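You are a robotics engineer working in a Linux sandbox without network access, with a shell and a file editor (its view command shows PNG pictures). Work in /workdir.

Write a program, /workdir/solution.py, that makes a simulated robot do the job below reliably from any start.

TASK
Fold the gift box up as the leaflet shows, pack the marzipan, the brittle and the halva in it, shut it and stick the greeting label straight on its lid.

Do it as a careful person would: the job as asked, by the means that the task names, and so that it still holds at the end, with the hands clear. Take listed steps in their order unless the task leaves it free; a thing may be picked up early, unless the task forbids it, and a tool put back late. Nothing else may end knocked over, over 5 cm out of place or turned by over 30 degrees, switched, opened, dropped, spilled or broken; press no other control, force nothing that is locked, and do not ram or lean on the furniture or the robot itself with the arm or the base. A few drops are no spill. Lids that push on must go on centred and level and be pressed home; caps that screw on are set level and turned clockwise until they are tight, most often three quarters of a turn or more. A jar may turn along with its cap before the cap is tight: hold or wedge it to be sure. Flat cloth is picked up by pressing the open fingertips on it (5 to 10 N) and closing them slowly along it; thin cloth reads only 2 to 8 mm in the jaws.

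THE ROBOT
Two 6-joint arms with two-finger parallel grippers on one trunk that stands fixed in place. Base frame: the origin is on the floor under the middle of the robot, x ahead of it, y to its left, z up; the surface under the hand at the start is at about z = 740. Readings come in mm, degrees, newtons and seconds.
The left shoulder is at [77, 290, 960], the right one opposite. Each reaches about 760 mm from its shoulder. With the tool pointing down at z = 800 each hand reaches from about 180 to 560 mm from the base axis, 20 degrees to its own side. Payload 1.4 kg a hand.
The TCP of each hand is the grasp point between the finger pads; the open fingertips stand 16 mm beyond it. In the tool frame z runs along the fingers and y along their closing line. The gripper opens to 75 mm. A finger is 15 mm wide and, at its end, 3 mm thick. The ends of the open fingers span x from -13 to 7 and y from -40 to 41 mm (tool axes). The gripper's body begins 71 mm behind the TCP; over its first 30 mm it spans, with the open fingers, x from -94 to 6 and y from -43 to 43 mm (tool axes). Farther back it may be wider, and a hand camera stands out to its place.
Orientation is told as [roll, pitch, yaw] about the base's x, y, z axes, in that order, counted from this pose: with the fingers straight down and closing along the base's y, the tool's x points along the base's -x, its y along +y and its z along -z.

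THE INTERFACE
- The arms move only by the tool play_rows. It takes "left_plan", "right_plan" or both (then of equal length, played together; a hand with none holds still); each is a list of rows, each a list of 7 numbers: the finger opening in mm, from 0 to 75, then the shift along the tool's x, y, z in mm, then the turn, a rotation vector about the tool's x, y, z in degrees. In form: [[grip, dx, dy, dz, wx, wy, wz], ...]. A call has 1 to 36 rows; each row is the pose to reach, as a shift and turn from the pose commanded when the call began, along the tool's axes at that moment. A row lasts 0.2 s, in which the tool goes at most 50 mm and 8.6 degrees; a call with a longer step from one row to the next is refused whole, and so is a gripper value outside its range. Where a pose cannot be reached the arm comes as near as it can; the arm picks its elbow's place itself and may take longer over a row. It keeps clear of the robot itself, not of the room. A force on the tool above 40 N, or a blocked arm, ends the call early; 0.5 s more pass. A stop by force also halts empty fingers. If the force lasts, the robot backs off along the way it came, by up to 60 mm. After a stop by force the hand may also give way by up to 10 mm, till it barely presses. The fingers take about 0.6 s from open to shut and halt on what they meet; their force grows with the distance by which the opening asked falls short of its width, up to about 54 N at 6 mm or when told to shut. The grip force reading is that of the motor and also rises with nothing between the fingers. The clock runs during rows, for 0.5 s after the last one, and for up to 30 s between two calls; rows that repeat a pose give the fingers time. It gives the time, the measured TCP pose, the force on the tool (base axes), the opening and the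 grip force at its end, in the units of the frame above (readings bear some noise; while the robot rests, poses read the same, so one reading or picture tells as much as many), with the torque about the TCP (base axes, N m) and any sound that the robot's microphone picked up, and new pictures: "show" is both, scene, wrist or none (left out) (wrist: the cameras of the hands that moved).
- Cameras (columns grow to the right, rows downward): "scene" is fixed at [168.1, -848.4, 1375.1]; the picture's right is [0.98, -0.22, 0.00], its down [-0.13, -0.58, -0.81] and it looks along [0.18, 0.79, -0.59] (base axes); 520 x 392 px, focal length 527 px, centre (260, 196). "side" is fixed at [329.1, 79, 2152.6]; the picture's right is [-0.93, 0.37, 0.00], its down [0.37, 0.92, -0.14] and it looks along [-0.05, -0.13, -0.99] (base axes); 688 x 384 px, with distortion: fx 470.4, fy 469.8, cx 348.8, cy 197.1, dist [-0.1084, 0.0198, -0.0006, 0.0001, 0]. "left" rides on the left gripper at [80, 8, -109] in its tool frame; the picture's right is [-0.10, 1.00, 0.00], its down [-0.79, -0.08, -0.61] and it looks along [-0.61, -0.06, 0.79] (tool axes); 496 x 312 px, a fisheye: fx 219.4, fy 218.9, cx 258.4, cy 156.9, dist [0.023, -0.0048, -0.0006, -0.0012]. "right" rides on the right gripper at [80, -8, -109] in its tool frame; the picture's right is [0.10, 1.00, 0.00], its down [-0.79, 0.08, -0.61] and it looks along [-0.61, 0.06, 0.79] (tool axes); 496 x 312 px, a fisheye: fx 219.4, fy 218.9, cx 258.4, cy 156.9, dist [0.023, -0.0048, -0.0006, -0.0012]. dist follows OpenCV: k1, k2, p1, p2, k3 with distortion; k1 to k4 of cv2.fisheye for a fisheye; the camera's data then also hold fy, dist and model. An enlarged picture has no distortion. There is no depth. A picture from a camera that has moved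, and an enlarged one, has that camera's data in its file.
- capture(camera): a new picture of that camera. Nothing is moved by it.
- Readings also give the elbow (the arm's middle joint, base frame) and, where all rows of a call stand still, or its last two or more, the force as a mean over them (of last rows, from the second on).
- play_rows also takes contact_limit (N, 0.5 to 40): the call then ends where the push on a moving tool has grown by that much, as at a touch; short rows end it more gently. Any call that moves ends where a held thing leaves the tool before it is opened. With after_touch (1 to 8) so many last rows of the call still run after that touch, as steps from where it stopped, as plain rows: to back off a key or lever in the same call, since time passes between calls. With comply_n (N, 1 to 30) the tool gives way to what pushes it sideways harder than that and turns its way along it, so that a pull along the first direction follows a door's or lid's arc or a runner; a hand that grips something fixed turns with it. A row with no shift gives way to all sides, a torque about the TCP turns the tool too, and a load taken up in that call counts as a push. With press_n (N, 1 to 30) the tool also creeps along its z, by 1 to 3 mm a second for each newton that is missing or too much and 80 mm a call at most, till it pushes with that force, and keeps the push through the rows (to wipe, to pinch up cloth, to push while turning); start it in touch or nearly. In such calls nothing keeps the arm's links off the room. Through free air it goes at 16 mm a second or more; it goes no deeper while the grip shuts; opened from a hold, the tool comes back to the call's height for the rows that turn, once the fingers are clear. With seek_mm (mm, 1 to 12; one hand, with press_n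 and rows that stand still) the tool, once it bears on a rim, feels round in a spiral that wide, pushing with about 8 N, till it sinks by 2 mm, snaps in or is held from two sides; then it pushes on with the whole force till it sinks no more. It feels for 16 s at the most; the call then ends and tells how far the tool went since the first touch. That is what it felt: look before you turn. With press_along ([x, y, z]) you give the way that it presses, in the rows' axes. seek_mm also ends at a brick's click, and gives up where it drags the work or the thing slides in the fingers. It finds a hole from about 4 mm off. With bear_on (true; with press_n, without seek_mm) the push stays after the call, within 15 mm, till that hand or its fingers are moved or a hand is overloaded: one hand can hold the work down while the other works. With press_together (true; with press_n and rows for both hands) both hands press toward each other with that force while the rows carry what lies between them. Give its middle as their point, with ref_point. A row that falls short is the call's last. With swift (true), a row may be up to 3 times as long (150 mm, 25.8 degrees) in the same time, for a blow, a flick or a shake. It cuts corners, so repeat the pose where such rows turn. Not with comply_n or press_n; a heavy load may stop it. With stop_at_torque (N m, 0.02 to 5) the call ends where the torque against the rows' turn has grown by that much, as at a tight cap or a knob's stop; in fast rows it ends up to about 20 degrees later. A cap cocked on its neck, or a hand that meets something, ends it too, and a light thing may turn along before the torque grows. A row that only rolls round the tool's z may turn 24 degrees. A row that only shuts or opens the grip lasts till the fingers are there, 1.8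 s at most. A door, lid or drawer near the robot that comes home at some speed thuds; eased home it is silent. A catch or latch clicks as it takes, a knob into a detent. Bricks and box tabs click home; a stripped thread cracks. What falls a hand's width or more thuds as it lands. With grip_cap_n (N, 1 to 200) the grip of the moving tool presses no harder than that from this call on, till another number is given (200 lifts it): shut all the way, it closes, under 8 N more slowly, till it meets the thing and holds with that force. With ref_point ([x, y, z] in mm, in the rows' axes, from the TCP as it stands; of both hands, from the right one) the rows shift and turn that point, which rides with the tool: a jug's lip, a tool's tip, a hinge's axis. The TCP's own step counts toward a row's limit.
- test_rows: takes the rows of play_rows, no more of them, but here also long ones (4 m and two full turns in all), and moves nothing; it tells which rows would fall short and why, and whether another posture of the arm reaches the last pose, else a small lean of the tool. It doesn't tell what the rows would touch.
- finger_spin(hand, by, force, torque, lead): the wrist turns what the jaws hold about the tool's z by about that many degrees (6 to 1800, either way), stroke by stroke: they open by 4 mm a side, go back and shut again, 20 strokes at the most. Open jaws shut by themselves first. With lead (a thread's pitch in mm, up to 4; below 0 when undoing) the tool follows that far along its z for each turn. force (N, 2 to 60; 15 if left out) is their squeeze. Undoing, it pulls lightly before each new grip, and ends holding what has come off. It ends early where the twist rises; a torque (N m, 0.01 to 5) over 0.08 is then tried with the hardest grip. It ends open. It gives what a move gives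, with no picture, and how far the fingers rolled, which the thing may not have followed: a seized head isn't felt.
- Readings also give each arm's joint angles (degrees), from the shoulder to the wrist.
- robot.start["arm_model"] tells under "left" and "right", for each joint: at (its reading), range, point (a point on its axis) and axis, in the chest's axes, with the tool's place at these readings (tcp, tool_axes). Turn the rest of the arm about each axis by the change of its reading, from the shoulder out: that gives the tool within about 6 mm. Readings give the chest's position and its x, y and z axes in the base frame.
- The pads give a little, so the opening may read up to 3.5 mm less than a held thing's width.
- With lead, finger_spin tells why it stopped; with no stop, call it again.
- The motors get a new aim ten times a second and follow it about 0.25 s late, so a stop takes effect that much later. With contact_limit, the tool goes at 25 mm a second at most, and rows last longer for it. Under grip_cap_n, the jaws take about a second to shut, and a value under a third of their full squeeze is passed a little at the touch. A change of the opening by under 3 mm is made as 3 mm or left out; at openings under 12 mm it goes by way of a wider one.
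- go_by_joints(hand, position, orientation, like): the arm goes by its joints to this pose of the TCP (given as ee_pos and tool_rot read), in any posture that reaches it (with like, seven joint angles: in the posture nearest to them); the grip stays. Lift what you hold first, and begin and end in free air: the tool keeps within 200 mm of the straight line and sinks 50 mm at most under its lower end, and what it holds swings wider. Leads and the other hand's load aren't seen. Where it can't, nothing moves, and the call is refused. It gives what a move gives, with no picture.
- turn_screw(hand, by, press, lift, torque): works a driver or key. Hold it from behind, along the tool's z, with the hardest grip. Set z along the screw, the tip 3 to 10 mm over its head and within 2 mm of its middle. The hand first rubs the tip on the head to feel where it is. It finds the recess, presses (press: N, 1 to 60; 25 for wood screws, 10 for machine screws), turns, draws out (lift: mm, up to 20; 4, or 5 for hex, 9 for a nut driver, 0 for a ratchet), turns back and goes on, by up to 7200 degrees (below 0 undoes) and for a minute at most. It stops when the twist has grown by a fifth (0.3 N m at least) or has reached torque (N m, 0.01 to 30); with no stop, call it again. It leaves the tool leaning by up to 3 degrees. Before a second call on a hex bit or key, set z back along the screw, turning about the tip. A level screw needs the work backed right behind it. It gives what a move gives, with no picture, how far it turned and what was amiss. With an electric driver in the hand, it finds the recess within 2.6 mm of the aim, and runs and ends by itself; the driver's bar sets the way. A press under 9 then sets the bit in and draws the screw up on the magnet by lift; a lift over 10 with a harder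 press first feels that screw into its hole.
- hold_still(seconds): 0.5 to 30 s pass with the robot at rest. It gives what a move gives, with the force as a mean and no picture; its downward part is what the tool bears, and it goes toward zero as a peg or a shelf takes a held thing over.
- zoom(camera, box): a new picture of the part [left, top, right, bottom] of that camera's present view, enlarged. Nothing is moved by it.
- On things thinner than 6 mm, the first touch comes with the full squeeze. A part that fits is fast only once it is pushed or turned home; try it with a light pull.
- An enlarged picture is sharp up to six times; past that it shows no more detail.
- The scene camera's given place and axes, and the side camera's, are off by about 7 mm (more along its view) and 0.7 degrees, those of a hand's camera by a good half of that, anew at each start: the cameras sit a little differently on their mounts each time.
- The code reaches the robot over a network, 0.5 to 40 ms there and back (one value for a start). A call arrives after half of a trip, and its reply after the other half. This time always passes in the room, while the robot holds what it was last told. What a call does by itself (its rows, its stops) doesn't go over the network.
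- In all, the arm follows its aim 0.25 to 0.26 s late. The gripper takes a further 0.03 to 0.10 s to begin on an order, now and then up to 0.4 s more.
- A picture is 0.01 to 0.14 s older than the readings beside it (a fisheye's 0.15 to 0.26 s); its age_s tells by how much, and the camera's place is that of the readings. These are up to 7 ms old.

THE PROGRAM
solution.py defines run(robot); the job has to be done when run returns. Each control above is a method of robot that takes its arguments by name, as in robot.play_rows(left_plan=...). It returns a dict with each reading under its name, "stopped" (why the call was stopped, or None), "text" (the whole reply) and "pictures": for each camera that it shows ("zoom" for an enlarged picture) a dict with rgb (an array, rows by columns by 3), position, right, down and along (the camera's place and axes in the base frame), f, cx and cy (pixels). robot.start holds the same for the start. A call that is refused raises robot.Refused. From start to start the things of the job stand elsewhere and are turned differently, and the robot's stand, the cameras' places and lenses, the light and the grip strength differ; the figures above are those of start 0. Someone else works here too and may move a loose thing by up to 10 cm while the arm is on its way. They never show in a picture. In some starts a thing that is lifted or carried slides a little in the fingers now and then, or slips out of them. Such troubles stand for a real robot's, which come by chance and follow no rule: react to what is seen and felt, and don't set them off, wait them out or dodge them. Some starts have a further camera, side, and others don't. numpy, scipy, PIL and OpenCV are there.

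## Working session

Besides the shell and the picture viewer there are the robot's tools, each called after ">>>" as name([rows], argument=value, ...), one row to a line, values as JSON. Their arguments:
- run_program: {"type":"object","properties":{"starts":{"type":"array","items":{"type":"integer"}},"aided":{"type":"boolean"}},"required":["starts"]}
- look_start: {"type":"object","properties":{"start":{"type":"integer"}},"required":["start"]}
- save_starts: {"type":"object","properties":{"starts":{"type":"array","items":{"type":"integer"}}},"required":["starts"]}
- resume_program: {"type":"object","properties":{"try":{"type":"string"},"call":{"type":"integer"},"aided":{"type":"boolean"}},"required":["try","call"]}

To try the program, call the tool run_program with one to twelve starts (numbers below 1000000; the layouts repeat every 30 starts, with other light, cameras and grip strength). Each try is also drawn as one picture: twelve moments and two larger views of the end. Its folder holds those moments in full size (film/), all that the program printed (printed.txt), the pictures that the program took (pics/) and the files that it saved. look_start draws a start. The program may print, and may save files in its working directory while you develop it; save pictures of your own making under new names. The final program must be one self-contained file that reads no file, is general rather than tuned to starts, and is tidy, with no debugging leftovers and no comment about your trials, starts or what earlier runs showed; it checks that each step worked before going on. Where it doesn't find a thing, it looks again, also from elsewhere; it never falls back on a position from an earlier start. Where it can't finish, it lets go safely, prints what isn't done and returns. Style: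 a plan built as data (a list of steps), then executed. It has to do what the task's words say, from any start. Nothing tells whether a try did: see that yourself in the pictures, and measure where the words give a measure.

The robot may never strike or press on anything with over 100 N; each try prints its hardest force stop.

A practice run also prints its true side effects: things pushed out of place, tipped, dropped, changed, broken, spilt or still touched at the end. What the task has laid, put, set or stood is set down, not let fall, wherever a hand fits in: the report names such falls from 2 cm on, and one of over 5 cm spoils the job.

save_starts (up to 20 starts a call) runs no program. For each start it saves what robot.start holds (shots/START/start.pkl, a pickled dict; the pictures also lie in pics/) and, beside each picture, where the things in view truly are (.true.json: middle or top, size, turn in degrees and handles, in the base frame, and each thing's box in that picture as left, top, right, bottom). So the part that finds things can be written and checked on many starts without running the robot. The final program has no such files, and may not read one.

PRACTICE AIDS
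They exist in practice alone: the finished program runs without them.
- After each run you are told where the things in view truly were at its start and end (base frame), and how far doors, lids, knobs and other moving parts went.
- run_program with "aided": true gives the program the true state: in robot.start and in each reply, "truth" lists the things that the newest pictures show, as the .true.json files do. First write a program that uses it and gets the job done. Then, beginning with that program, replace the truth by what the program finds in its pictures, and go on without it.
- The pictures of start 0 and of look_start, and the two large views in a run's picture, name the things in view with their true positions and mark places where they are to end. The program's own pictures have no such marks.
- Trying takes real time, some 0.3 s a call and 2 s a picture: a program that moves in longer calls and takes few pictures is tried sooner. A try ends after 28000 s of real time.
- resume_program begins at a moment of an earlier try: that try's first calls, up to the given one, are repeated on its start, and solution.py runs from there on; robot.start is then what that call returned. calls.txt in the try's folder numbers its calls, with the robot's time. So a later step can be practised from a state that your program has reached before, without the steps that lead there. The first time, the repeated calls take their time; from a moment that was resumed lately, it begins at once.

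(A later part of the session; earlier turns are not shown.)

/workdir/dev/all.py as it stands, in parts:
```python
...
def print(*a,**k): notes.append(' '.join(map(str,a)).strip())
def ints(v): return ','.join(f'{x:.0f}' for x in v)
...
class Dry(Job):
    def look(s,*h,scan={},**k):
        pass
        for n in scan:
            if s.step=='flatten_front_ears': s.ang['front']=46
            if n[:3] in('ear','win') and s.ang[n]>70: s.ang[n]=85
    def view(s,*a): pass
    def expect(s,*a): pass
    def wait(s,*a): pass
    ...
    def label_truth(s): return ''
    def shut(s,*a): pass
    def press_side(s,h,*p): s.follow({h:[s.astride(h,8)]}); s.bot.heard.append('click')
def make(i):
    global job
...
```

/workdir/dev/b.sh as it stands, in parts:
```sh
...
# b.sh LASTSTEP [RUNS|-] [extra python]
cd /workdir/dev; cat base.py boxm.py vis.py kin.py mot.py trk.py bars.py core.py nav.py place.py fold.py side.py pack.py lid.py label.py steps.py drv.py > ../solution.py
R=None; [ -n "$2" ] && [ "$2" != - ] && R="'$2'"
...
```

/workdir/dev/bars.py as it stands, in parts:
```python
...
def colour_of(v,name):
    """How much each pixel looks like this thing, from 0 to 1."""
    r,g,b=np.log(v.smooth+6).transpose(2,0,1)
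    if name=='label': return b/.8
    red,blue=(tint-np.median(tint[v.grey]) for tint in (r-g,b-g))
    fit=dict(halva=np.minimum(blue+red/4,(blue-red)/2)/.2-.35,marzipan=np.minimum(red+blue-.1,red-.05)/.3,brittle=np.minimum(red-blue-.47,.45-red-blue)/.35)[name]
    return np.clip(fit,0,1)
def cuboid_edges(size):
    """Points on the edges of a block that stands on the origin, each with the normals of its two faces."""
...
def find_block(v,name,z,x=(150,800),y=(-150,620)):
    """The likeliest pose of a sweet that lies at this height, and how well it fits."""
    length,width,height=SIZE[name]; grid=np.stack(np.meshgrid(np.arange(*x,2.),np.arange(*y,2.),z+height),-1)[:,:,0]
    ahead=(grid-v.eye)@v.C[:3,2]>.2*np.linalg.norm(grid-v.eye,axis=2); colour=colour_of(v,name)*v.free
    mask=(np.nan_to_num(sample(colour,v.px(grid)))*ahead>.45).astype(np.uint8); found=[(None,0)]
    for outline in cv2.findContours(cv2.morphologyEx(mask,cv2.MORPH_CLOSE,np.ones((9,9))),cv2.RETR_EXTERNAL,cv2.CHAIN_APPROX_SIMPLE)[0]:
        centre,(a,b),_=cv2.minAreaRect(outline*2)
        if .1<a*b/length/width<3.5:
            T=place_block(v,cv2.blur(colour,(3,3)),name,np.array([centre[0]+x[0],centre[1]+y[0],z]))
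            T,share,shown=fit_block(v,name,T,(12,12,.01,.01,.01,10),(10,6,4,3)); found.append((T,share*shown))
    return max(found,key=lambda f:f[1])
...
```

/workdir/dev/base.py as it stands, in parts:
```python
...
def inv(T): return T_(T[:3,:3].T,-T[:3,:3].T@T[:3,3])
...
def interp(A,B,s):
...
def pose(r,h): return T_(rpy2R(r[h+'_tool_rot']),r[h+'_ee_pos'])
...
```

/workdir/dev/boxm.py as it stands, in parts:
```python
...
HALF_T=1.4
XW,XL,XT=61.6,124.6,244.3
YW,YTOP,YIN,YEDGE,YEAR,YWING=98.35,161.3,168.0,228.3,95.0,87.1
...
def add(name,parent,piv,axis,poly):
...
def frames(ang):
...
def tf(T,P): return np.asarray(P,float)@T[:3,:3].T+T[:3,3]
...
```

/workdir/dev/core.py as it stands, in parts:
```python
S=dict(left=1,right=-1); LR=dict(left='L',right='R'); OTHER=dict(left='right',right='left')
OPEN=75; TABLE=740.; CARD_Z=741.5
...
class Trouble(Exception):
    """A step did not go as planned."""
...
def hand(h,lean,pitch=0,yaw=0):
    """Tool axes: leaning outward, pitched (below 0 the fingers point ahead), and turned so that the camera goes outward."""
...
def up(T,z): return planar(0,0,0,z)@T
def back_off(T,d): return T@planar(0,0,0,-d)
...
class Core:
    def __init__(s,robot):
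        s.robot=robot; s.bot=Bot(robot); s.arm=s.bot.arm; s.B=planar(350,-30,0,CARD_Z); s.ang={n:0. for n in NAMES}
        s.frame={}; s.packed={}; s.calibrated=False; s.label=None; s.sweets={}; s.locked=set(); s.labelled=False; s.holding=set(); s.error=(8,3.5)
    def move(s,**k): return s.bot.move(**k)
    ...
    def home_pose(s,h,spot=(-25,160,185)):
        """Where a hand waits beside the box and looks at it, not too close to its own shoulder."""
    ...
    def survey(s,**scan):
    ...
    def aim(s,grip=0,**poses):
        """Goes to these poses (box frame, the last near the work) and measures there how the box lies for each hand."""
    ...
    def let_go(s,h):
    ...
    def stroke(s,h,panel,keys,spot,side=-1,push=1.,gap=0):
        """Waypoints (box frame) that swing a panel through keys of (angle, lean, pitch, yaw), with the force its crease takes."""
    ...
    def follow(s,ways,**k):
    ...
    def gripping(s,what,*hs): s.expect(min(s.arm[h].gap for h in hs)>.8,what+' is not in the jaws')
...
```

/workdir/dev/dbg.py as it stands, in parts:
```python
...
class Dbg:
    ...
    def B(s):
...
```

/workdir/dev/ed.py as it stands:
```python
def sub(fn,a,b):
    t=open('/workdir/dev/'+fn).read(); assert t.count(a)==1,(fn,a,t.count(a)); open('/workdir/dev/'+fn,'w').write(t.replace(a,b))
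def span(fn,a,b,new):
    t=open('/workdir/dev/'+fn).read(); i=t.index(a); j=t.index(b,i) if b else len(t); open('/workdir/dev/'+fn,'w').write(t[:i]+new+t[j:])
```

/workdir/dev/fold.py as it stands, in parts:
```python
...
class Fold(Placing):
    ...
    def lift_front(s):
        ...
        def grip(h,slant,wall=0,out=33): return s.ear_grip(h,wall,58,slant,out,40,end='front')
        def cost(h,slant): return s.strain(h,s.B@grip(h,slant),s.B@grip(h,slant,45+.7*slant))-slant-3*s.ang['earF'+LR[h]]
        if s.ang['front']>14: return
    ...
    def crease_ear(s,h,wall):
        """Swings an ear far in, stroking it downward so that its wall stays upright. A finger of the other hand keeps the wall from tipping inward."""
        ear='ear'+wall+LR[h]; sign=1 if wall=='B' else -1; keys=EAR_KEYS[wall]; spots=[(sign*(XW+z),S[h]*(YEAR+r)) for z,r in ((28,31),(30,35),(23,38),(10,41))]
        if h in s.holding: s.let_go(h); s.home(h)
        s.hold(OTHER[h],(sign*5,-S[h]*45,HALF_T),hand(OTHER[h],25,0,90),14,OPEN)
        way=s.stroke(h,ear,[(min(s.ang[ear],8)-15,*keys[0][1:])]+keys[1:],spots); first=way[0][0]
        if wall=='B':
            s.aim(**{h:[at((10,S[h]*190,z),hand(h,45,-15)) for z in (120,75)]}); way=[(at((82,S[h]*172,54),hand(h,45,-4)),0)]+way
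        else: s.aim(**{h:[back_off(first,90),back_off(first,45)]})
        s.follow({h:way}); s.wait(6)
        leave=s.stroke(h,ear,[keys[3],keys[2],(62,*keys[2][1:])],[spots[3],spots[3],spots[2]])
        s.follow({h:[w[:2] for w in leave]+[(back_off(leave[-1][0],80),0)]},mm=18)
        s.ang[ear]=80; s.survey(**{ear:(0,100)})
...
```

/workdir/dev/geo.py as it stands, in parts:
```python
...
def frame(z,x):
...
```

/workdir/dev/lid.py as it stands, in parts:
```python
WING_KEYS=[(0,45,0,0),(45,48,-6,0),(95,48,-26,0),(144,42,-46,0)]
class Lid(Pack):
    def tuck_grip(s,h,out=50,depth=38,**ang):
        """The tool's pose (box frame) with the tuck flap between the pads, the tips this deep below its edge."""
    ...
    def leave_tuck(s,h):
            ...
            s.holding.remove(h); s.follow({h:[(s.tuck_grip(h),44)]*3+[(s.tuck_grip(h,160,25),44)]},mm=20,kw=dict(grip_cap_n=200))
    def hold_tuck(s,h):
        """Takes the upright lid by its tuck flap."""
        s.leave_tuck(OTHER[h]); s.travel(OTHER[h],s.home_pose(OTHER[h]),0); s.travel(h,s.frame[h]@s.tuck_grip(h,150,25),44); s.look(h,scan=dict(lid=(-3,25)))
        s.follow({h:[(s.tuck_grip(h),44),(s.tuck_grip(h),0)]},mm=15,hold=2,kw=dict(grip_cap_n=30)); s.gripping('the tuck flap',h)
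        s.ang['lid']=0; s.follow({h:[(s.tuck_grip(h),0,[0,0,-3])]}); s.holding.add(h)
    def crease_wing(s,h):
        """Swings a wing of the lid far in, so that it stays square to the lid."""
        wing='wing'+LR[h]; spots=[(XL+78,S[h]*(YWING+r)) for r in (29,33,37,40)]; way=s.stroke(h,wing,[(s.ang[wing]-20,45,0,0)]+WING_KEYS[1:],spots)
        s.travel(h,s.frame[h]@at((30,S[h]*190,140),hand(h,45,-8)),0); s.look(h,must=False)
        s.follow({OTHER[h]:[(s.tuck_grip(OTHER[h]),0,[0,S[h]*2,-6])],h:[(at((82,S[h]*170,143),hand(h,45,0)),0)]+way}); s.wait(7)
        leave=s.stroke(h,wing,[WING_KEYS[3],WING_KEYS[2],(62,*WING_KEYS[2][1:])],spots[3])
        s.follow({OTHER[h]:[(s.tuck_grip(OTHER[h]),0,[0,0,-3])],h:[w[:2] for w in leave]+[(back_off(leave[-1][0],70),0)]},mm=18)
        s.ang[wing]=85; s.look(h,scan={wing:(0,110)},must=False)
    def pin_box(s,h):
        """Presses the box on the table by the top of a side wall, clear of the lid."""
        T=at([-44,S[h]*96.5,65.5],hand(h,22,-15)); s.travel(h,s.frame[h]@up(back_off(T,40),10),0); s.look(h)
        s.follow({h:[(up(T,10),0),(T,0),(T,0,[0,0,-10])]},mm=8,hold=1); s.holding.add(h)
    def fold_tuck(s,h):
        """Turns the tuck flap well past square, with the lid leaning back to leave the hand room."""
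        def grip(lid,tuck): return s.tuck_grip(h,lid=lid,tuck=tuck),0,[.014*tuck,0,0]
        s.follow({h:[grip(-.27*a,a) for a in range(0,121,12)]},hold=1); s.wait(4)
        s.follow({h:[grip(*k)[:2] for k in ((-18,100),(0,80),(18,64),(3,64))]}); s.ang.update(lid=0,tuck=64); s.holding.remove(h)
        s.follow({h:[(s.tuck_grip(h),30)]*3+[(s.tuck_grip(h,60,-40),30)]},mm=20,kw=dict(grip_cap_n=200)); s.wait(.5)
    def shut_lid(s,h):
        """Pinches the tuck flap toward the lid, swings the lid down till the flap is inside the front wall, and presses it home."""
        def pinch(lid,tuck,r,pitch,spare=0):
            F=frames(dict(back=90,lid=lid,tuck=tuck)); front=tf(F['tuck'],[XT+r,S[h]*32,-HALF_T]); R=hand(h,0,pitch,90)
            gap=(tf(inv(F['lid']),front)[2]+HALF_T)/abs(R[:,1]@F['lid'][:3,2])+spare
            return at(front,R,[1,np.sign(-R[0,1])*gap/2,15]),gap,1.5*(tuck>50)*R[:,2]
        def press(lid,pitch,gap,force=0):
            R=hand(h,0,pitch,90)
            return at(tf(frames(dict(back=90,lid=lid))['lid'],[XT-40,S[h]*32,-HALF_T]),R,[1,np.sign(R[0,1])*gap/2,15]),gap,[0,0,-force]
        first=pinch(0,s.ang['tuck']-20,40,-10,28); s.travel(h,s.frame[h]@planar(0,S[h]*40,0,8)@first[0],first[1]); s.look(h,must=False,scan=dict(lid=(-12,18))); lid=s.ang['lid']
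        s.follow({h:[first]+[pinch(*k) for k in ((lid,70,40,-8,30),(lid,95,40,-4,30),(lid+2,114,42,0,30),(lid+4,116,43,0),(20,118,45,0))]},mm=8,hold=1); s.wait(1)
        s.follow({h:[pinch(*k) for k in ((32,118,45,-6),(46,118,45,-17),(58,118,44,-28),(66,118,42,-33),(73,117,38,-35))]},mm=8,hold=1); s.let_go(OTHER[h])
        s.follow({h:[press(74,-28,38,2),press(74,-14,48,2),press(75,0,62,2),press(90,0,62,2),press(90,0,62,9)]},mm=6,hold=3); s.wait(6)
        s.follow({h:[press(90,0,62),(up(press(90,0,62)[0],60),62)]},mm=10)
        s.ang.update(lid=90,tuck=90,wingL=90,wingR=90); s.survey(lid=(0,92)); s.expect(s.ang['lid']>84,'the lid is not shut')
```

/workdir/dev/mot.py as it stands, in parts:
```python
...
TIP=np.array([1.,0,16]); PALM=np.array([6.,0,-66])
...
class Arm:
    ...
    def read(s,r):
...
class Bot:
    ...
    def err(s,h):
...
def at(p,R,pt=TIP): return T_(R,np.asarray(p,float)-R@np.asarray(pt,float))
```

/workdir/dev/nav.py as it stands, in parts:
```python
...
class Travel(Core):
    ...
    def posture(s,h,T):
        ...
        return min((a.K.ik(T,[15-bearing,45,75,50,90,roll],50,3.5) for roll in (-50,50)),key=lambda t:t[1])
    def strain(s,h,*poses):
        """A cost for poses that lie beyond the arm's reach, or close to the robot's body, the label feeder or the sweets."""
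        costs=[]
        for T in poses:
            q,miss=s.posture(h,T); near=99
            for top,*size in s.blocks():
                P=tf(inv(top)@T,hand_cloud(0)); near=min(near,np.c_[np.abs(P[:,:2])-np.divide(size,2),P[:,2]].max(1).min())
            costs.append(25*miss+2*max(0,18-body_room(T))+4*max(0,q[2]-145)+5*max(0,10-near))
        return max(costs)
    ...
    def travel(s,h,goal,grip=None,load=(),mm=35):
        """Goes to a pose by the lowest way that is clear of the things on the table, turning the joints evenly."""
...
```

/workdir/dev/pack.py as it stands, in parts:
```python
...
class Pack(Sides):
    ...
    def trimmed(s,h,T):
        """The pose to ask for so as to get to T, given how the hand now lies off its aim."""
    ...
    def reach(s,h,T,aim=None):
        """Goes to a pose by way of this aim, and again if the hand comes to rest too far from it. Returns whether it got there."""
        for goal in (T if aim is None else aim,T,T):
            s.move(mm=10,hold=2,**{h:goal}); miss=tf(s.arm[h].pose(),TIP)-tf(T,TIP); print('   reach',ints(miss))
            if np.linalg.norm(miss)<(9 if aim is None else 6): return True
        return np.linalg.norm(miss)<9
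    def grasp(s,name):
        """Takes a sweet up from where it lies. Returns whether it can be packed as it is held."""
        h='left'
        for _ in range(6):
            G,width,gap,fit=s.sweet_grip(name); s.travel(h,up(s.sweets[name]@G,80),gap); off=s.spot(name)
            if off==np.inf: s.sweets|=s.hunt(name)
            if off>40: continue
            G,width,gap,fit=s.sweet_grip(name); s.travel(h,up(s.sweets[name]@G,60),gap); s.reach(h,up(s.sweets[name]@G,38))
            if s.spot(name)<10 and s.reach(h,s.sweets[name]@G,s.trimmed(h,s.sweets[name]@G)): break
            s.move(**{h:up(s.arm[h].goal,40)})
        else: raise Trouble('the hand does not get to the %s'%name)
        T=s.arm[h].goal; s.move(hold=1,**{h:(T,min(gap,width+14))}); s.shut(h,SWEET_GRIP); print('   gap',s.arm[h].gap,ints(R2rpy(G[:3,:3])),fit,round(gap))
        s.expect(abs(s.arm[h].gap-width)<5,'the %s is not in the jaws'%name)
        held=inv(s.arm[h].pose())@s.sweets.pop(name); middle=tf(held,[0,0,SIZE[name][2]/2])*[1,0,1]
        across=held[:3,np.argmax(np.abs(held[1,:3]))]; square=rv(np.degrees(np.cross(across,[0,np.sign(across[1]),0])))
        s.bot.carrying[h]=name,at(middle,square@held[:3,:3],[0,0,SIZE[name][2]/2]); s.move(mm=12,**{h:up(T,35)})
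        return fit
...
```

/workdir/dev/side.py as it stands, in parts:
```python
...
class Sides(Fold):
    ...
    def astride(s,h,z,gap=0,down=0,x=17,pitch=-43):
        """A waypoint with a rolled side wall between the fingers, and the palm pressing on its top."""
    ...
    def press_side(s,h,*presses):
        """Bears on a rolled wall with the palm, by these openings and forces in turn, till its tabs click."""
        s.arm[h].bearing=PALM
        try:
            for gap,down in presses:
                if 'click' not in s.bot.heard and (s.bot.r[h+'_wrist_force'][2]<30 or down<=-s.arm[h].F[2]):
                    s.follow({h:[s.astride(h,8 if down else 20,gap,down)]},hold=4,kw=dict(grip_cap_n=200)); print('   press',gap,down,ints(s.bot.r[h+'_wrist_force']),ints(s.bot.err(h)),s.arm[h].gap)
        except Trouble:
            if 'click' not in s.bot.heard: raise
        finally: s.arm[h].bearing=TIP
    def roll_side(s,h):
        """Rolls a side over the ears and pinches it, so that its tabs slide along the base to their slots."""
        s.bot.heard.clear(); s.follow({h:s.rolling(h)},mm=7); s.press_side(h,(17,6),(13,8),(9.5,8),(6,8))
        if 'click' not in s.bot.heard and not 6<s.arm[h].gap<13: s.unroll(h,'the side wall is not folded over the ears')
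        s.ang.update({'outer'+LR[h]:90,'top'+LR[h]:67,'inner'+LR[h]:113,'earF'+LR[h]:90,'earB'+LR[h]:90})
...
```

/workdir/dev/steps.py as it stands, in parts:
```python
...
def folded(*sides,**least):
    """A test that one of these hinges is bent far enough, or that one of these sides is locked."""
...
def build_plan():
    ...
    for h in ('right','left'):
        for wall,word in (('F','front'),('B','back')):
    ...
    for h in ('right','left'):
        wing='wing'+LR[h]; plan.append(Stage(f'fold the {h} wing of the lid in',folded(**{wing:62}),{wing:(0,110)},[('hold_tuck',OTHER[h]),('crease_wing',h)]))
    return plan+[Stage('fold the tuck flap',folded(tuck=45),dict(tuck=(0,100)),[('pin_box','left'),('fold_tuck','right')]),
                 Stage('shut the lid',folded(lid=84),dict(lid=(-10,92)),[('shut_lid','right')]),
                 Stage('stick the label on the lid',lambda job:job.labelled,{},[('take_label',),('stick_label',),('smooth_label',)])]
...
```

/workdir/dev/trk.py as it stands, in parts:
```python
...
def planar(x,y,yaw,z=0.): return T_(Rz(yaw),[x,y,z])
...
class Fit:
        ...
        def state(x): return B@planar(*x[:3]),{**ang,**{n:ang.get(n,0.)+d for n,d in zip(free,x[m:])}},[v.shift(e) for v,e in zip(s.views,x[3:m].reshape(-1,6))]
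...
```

View /workdir/v/a.png

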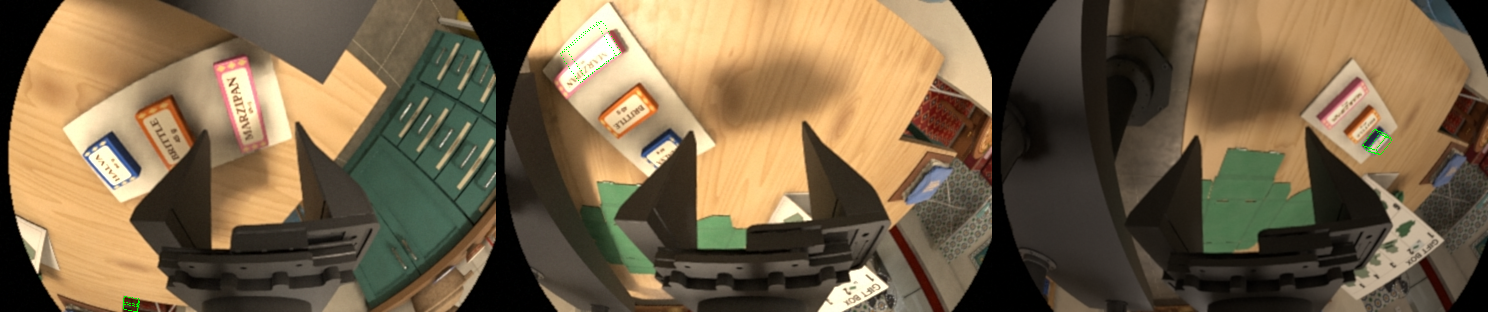

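```bash
cd /workdir && python3 - <<'E'
exec(open('/workdir/dev/ed.py').read())
sub('bars.py',"    return np.clip(fit,0,1)\n","    return np.clip(fit,0,1)*(v.smooth[...,1]<225)\n")
sub('bars.py',"found.append((T,share*shown))","found.append((T,share*shown*min(1,360/np.linalg.norm(T[:3,3]-v.eye))**1.5))")
E
python3 dev/swt.py | cut -c1-150; cat > /tmp/a.py <<'E'
exec(open('/workdir/dev/lib.py').read())
for f in sorted(glob.glob('/workdir/runs/1[3-7]*/log.pkl')):
    try: log,_=pickle.load(open(f,'rb'))
    except Exception: continue
    o=[f"{e['step'][2:9]}{e['hs'][0][0]}:"+','.join(f"{e['ang'][n]:.0f}({e['true'][n]:.0f})" if n in e['true'] else '-' for n in ('wingL','wingR')) for e in log if ('crease_wing' in e['step'] and e['ang0']['wing'+e['hs'][0][0].upper()]>50) or 'pin_box' in e['step'] or 'shut_lid' in e['step'] and e['ang']['lid']<30]
    if o: print(f.split('/')[3],*o[:4])
E
python3 /tmp/a.py
```

```text
('brittle', np.False_) 20 good 1 weak 7 false>.4 0 maxfalse 0.27 med [0.4 0.5]
('brittle', np.True_) 66 good 58 weak 2 false>.4 0 maxfalse 0.36 med [0.7 0.9]
('halva', np.False_) 25 good 10 weak 6 false>.4 0 maxfalse 0.4 med [0.4 0.7]
('halva', np.True_) 100 good 90 weak 7 false>.4 0 maxfalse 0.3 med [0.7 0.9]
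('marzipan', np.False_) 15 good 5 weak 5 false>.4 0 maxfalse 0.0 med [0.4 0.6]
('marzipan', np.True_) 53 good 41 weak 12 false>.4 0 maxfalse 0.0 med [0.5 0.9]
22 [(1, 'marz', 1, 0.49, 1.0), (8, 'halv', 1, 0.6, 1.0), (10, 'marz', 1, 0.58, 1.0), (11, 'marz', 1, 0.57, 0.9), (25, 'brit', 0, 0.36, 1.0), (28, 'hal
164_start1 crease_r:0(-0),87(88) crease_l:44(43),85(88) crease_l:87(88),84(88) pin_boxl:87(88),84(88)
164_start17 crease_r:0(-0),88(89) crease_l:90(92),87(89) pin_boxl:90(92),88(89) shut_lir:90(92),89(89)
164_start20 crease_r:0(0),93(94) crease_l:87(89),92(94) pin_boxl:87(89),91(94) shut_lir:87(89),94(94)
164_start4 crease_r:0(-1),85(86) crease_l:87(89),83(86) pin_boxl:87(89),83(86) shut_lir:87(89),86(86)
174_start1 crease_r:0(-0),88(89) crease_l:91(93),91(89) pin_boxl:91(93),90(89) shut_lir:91(93),90(89)
174_start12 crease_r:0(-1),92(92) crease_l:82(83),89(92) pin_boxl:82(83),90(92) shut_lir:82(83),93(92)
174_start3 crease_r:0(0),90(90) crease_l:86(87),87(90) pin_boxl:86(87),88(90) shut_lir:-,87(90)
174_start4 crease_r:0(-1),93(93) crease_l:94(94),95(93) pin_boxl:94(94),94(93) shut_lir:94(94),93(93)
175_start3 pin_boxl:86(87),88(90) shut_lir:86(87),86(90)
176_start12 pin_boxl:82(83),90(92) shut_lir:82(83),93(92) shut_lil:87(83),89(92)
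```

```bash
cd /workdir && python3 - <<'E'
exec(open('/workdir/dev/ed.py').read())
# lid
span('lid.py',"    def hold_tuck","    def fold_tuck",'''    def hold_tuck(s,h):
        """Takes the lid by its tuck flap and holds both upright."""
        if h in s.holding: return
        s.leave_tuck(OTHER[h]); s.let_go(OTHER[h]); s.travel(OTHER[h],s.home_pose(OTHER[h]),0); s.travel(h,s.frame[h]@s.tuck_grip(h,150,25),44); s.look(h,scan=dict(lid=(-3,25)))
        s.follow({h:[(s.tuck_grip(h),44),(s.tuck_grip(h),0)]},mm=15,hold=2,kw=dict(grip_cap_n=30)); s.gripping('the tuck flap',h)
        s.ang.update(lid=0,tuck=0); s.follow({h:[(s.tuck_grip(h),0,[0,0,-3])]}); s.holding.add(h)
    def crease_wing(s,h):
        """Swings a wing of the lid far in, and farther again, till it stays square to the lid."""
        wing='wing'+LR[h]; spots=[(XL+78,S[h]*(YWING+r)) for r in (29,33,37,40)]; most=147
        for _ in range(3):
            keys=[(min(s.ang[wing],20)-20,45,0,0),(45,48,-6,0),(95,48,-26,0),(most,42,-46,0)]
            s.travel(h,s.frame[h]@at((30,S[h]*190,140),hand(h,45,-8)),0); s.look(h,must=False)
            s.follow({OTHER[h]:[(s.tuck_grip(OTHER[h]),0,[0,S[h]*2,-6])],h:[(at((82,S[h]*170,143),hand(h,45,0)),0)]+s.stroke(h,wing,keys,spots)}); s.wait(7)
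            leave=s.stroke(h,wing,[keys[3],keys[2],(62,*keys[2][1:])],spots[3])
            s.follow({OTHER[h]:[(s.tuck_grip(OTHER[h]),0,[0,0,-3])],h:[w[:2] for w in leave]+[(back_off(leave[-1][0],70),0)]},mm=18)
            s.ang[wing]=85; s.look(h,scan={wing:(0,110)}); print('   wing',round(most),round(s.ang[wing]))
            if s.ang[wing]>87: break
            most=min(165,most+(93-s.ang[wing])/.62*(s.ang[wing]>62))
        s.expect(s.ang[wing]>80,'the wing springs back'); s.creased.add(wing)
    def pin_box(s,h):
        """Presses the box on the table by the top of a side wall, clear of the lid."""
        def pin(out): return s.frame[h]@at([-44,S[h]*out,65.5],hand(h,38,-15))
        if h in s.holding: return
        s.travel(h,up(back_off(pin(93),40),10),0); s.look(h)
        for out in (93.5,89,97):
            s.move(mm=8,hold=2,**{h:up(pin(out),12)}); T=up(s.trimmed(h,pin(out)),np.clip(s.bot.err(h)[2],-7,7))
            s.move(mm=4,hold=2,**{h:[T,(T,0,[0,0,-10])]}); print('   pin',ints(tf(inv(s.frame[h])@s.arm[h].pose(),TIP)),ints(s.bot.r[h+'_wrist_force']))
            if s.bot.err(h)[2]>-8: return s.holding.add(h)
            s.move(mm=8,**{h:[T,up(T,25)]})
        raise Trouble('the finger misses the top of the wall')
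''')
sub('lid.py',"WING_KEYS=[(0,45,0,0),(45,48,-6,0),(95,48,-26,0),(144,42,-46,0)]\n","# The lid's angle as it is shut, the pinching hand's pitch, and its front fingertip's distance from the tuck flap's crease.\nLID_KEYS=np.transpose([(20,0,45),(32,-6,45),(46,-17,45),(58,-28,44),(66,-33,42),(73,-35,38)])\n")
span('lid.py',"    def shut_lid",None,'''    def lid_pinch(s,h,lid,tuck,spare=0,less=0):
        """A waypoint with one finger behind the lid and the other on its tuck flap."""
        pitch,r=(np.interp(lid,LID_KEYS[0],row) for row in LID_KEYS[1:]); R=hand(h,0,pitch-2*less,90)
        F=frames(dict(back=90,lid=lid,tuck=tuck)); front=tf(F['tuck'],[XT+r-less,S[h]*32,-HALF_T])
        gap=(tf(inv(F['lid']),front)[2]+HALF_T)/abs(R[:,1]@F['lid'][:3,2])+spare
        return at(front,R,[1,np.sign(-R[0,1])*gap/2,15]),min(OPEN,gap),1.5*(tuck>50)*R[:,2]
    def lower_lid(s,h):
        """Pinches the tuck flap toward the lid, and swings the lid down till the flap is inside the front wall."""
        if s.ang['lid']>68: return
        def first(): return s.lid_pinch(h,s.ang['lid'],min(45,s.ang['tuck']-20),28,5)
        s.travel(h,s.frame[h]@planar(0,S[h]*40,0,8)@first()[0],first()[1]); s.look(h,must=False,scan=dict(lid=s.ang['lid']+np.array([-12,15]))); lid=s.ang['lid']
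        keys=[(lid,70,30,4),(lid,95,30,2),(lid+2,114,30,1),(lid+4,116,0,1),(max(20,lid+5),118)]
        s.follow({h:[first()]+[s.lid_pinch(h,*k) for k in keys]},mm=8,hold=1); s.wait(1)
        for angles in (LID_KEYS[0,1:3],LID_KEYS[0,3:]):
            s.follow({h:[s.lid_pinch(h,max(a,lid+5),118) for a in angles]},mm=8,hold=1); print('   lid',ints(s.bot.err(h)),s.state(('lid','tuck')))
            if np.linalg.norm(s.bot.err(h))>16:
                s.creased.discard(min('wingL','wingR',key=s.ang.get) if lid<30 else None); raise Trouble('the lid does not go down')
        s.ang.update(lid=73,tuck=95)
    def press_lid(s,h):
        """Presses the lid home with the finger that lies on it."""
        def press(lid,pitch,gap,force=0):
            R=hand(h,0,pitch,90)
            return at(tf(frames(dict(back=90,lid=lid))['lid'],[XT-40,S[h]*32,-HALF_T]),R,[1,np.sign(R[0,1])*gap/2,15]),gap,[0,0,-force]
        s.let_go(OTHER[h])
        if tf(s.arm[h].goal,TIP)[2]>870: s.travel(h,s.frame[h]@up(press(70,0,62)[0],30),62)
        else: s.follow({h:[press(74,-28,38,2),press(74,-14,48,2)]},mm=6)
        s.follow({h:[press(75,0,62,2),press(90,0,62,2),press(90,0,62,9)]},mm=6,hold=3); s.wait(6)
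        s.follow({h:[press(90,0,62),(up(press(90,0,62)[0],60),62)]},mm=10); s.ang.update(lid=84,tuck=90,wingL=90,wingR=90)
        s.survey(lid=(0,92),tuck=(0,100)); s.expect(s.ang['lid']>84,'the lid is not shut')
''')
sub('core.py',"s.locked=set();","s.locked=set(); s.creased=set();")
sub('steps.py',"folded(**{wing:62}),{wing:(0,110)}","lambda job,wing=wing:wing in job.creased,{wing:(0,110)}")
sub('steps.py',"folded(tuck=45),dict(tuck=(0,100)),[('pin_box','left')","folded(tuck=45,lid=30),dict(tuck=(0,100)),[('hold_tuck','right'),('pin_box','left')")
sub('steps.py',"dict(lid=(-10,92)),[('shut_lid','right')])","dict(lid=(-10,92),tuck=(0,100)),[('pin_box','left'),('lower_lid','right'),('press_lid','right')])")
# picking
sub('pack.py',"s.move(mm=10,hold=2,**{h:goal}); miss","s.move(mm=10 if aim is None else 4,hold=2,**{h:goal}); miss")
sub('pack.py',"T=s.arm[h].goal; s.move(hold=1,**{h:(T,min(gap,width+14))})","T=up(s.arm[h].goal,max(0,s.bot.err(h)[2])); s.move(hold=1,**{h:(T,min(gap,width+14))})")
# side
span('side.py',"        try:\n            for gap,down in presses","    def roll_side",'''        for gap,down in presses:
            if 'click' in s.bot.heard or s.bot.r[h+'_wrist_force'][2]>30 and down>-s.arm[h].F[2]: continue
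            s.arm[h].bearing=PALM
            try: s.follow({h:[s.astride(h,8 if down else 20,gap,down)]},hold=4,kw=dict(grip_cap_n=200)); print('   press',gap,down,ints(s.bot.r[h+'_wrist_force']),ints(s.bot.err(h)),s.arm[h].gap)
            except Trouble as trouble: s.expect('click' in s.bot.heard or 'force' in str(trouble),trouble)
            finally: s.arm[h].bearing=TIP
''')
sub('side.py',"        s.arm[h].bearing=PALM\n        for gap","        for gap")
# ears
sub('fold.py',"        way=s.stroke(h,ear,[(min(s.ang[ear],8)-15,*keys[0][1:])]+keys[1:],spots); first=way[0][0]\n        if wall=='B':\n            s.aim(**{h:[at((10,S[h]*190,z),hand(h,45,-15)) for z in (120,75)]}); way=[(at((82,S[h]*172,54),hand(h,45,-4)),0)]+way",
"""        ahead=next((pitch for pitch in (0,-6,-12,-18) if wall=='F' or s.posture(h,s.B@at((88,S[h]*128,25),hand(h,45,pitch)))[0][2]>42),-24); print('   ahead',ahead)
        keys=[(a,lean,min(pitch,ahead),yaw) for a,lean,pitch,yaw in keys]
        way=s.stroke(h,ear,[(min(s.ang[ear],8)-15,*keys[0][1:])]+keys[1:],spots); first=way[0][0]
        if wall=='B':
            s.aim(**{h:[at((10,S[h]*190,z),hand(h,45,-15)) for z in (120,75)]}); way=[(at((82-ahead/3,S[h]*172,54),hand(h,45,min(-4,ahead))),0)]+way""")
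sub('fold.py',"s.strain(h,s.B@grip(h,slant),s.B@grip(h,slant,45+.7*slant))-slant","s.strain(h,*[s.B@grip(h,slant,a) for a in (0,35,45+.7*slant)],spare=22)-slant")
sub('nav.py',"def strain(s,h,*poses):","def strain(s,h,*poses,spare=10):")
sub('nav.py',"5*max(0,10-near)","5*max(0,spare-near)")
sub('all.py',"    def shut(s,*a): pass\n","    def shut(s,*a): pass\n    def state(s,*a): return ''\n")
sub('all.py',"s.ang[n]=85\n","s.ang[n]=89\n            if n=='lid' and s.ang[n]>80: s.ang[n]=90\n")
E
cat > dev/dryrun.sh <<'E'
#!/bin/sh
cd /workdir; OMP_NUM_THREADS=1 BL=2 EL=2 python3 dev/all.py ${2:-end} "$1"
E
chmod +x dev/dryrun.sh; dev/dryrun.sh "[9,4]"; dev/b.sh end - 'MAXT=4; PEEK=0'
```

```text
9 295,-152,23 D275,-112,28 >400,-100,-5 >left >left 10 >left >left >372,-110,-20 >412,-90,-20 >372,-20,5 tight way left -1 | raise_back:lb-0 raise_back:rF12 crease_earrB:rF0 lift_sider:rb-17q164F12 roll_sider:rb-7q171 fold_tuckr:rq157 stick_label:rq162
4 397,-82,-30 D297,-132,-5 >410,-100,-5 >left >left 10 >left >left >392,-140,-10 >412,-140,10 >372,-40,5 | raise_back:rF13 crease_earrB:rF0 lift_sidel:lS9 fold_tuckr:rq160 stick_label:rq166
```

```bash
cd /workdir; ls dev; wc -l solution.py; cat dev/b.sh; tail -30 solution.py
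```

```text
all.py
b.sh
bars.py
base.py
boxm.py
cal.py
cal2.py
cal3.py
calfit.py
core.py
dbg.py
drv.py
dry.py
dryrun.sh
e1.py
e10.py
e11.py
e12.py
e13.py
e14.py
e15.py
e16.py
e2.py
e3.py
e4.py
e5.py
e6.py
e7.py
e8.py
e9.py
ed.py
fchk.py
fingerfit.py
fold.py
foot.py
fr.py
geo.py
gfit.py
gfit2.py
gfit3.py
guard_d.pkl
keys.py
kin.py
label.py
lay.py
lg.sh
lib.py
lid.py
mk.sh
mkset.py
mot.py
nav.py
off.py
old_vis.py
ops.py
ortho.py
pack.py
place.py
plan.py
probe.py
qq.py
scanchk.py
sh2.py
show.py
side.py
side_straddle.bak
st.py
steps.py
swt.py
tchk.py
tr.sh
trk.py
vis.py
vv.py
vw.py
x1.py
x2.py
1418 solution.py
#!/bin/sh
# b.sh LASTSTEP [RUNS|-] [extra python]
cd /workdir/dev; cat base.py boxm.py vis.py kin.py mot.py trk.py bars.py core.py nav.py place.py fold.py side.py pack.py lid.py label.py steps.py drv.py > ../solution.py
R=None; [ -n "$2" ] && [ "$2" != - ] && R="'$2'"
printf '%s\n' "LAST='$1'" "$3" "def run(robot): drive(robot,$R)" >> ../solution.py; python3 -m py_compile ../solution.py
        f=min((f for r in resume.split(',') for f in glob.glob(f'/workdir/runs/{r}*/state*.pkl')),key=lambda f:(round(off(f),1),-int(f.split('state')[-1][:-4])))
        if off(f)>2: _print('NO STATE',f,off(f)); return
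        d=pickle.load(open(f,'rb')); s=Dev.__new__(Dev); s.robot=Rec(robot,d.pop('n')); s.robot.things=d.pop('things')
        s.bot=Bot.__new__(Bot); s.bot.robot=s.robot; s.bot.r=robot.start; s.bot.heard=d.pop('heard'); s.bot.carrying=d.pop('carrying') or {}; s.arm=s.bot.arm={}
        for h,v in d.pop('arm').items():
            a=s.arm[h]=Arm.__new__(Arm); a.__dict__.update(v); a.K=Kin.__new__(Kin); a.K.__dict__.update(v['K'])
        s.__dict__.update(d); s.ang.update(FIX); s.__dict__.update(SET)
    else: s=Dev(Rec(robot,0)); s.cams={c:p for c,p in robot.start['pictures'].items() if c not in H}; s.count=-1
    open('log.txt','w').close(); s.log=[]; s.peeks=[]; s.views=[]; s.troubles=[]; trail=[]; play=s.bot.play; plan=build_plan()
    def logged(ways,*a,**k):
        trail.extend((s.step,h,s.B,w[0],w[1],dict(s.ang),s.frame[h],s.robot.n,[(ways[g][min(i,len(ways[g])-1)][:2] if g in ways else (a.goal,a.grip)) for g,a in s.arm.items() if g!=h][0]) for h,v in ways.items() for i,w in enumerate(v)); return play(ways,*a,**k)
    s.bot.play=logged
    try:
        if resume:
            stage=next(t for t in plan if t.name==s.stage); s.attempt(stage,stage.steps[s.index:])
        s.work(plan); _print('DONE',s.robot.n,'label',s.label_truth(),*[s.rel(n) for n in SWEETS],s.troubles)
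    except Finished: _print('END',s.step,s.robot.n,s.troubles)
    except (Trouble,robot.Refused) as e: print('GIVEUP',s.step,e); _print('GIVEUP',s.step,s.robot.n,e,s.troubles); s.peek('trouble'); [s.view(h) for h in H]
    finally: pickle.dump((s.log,s.peeks),open('log.pkl','wb')); pickle.dump(s.views,open('views.pkl','wb')); pickle.dump(trail,open('trail.pkl','wb'))
DQ=0; WATCH=None; WPEEK={}; WCAM=(); VERBOSE=0; PEEK=3; FIX={}; SET={}; TRACE=None; TPEEK=None; TSTEP=""; MAXT=3
def trace_moves(cams=('scene',),**pk):
    def move(s,**k):
        r=s.bot.move(**k); [s.robot.capture(camera=c) for c in cams]; B=s.true_B()
        print('   mv',s.robot.n,ints([*B[:2,3],yaw_of(B)]),s.label_truth(),*[f'{h[0]}:{ints(tf(inv(s.frame[h])@s.arm[h].pose(),TIP))} e{ints(s.bot.err(h))}' for h in H if h in k],*[f'F{ints(s.bot.r[h+"_wrist_force"])}' for h in H],s.state(WATCH or ()).split('  ')[-1])
        if pk: s.peek(**pk)
        return r
    Dev.move=move
LAST='end'
MAXT=4; PEEK=0
def run(robot): drive(robot,None)
```

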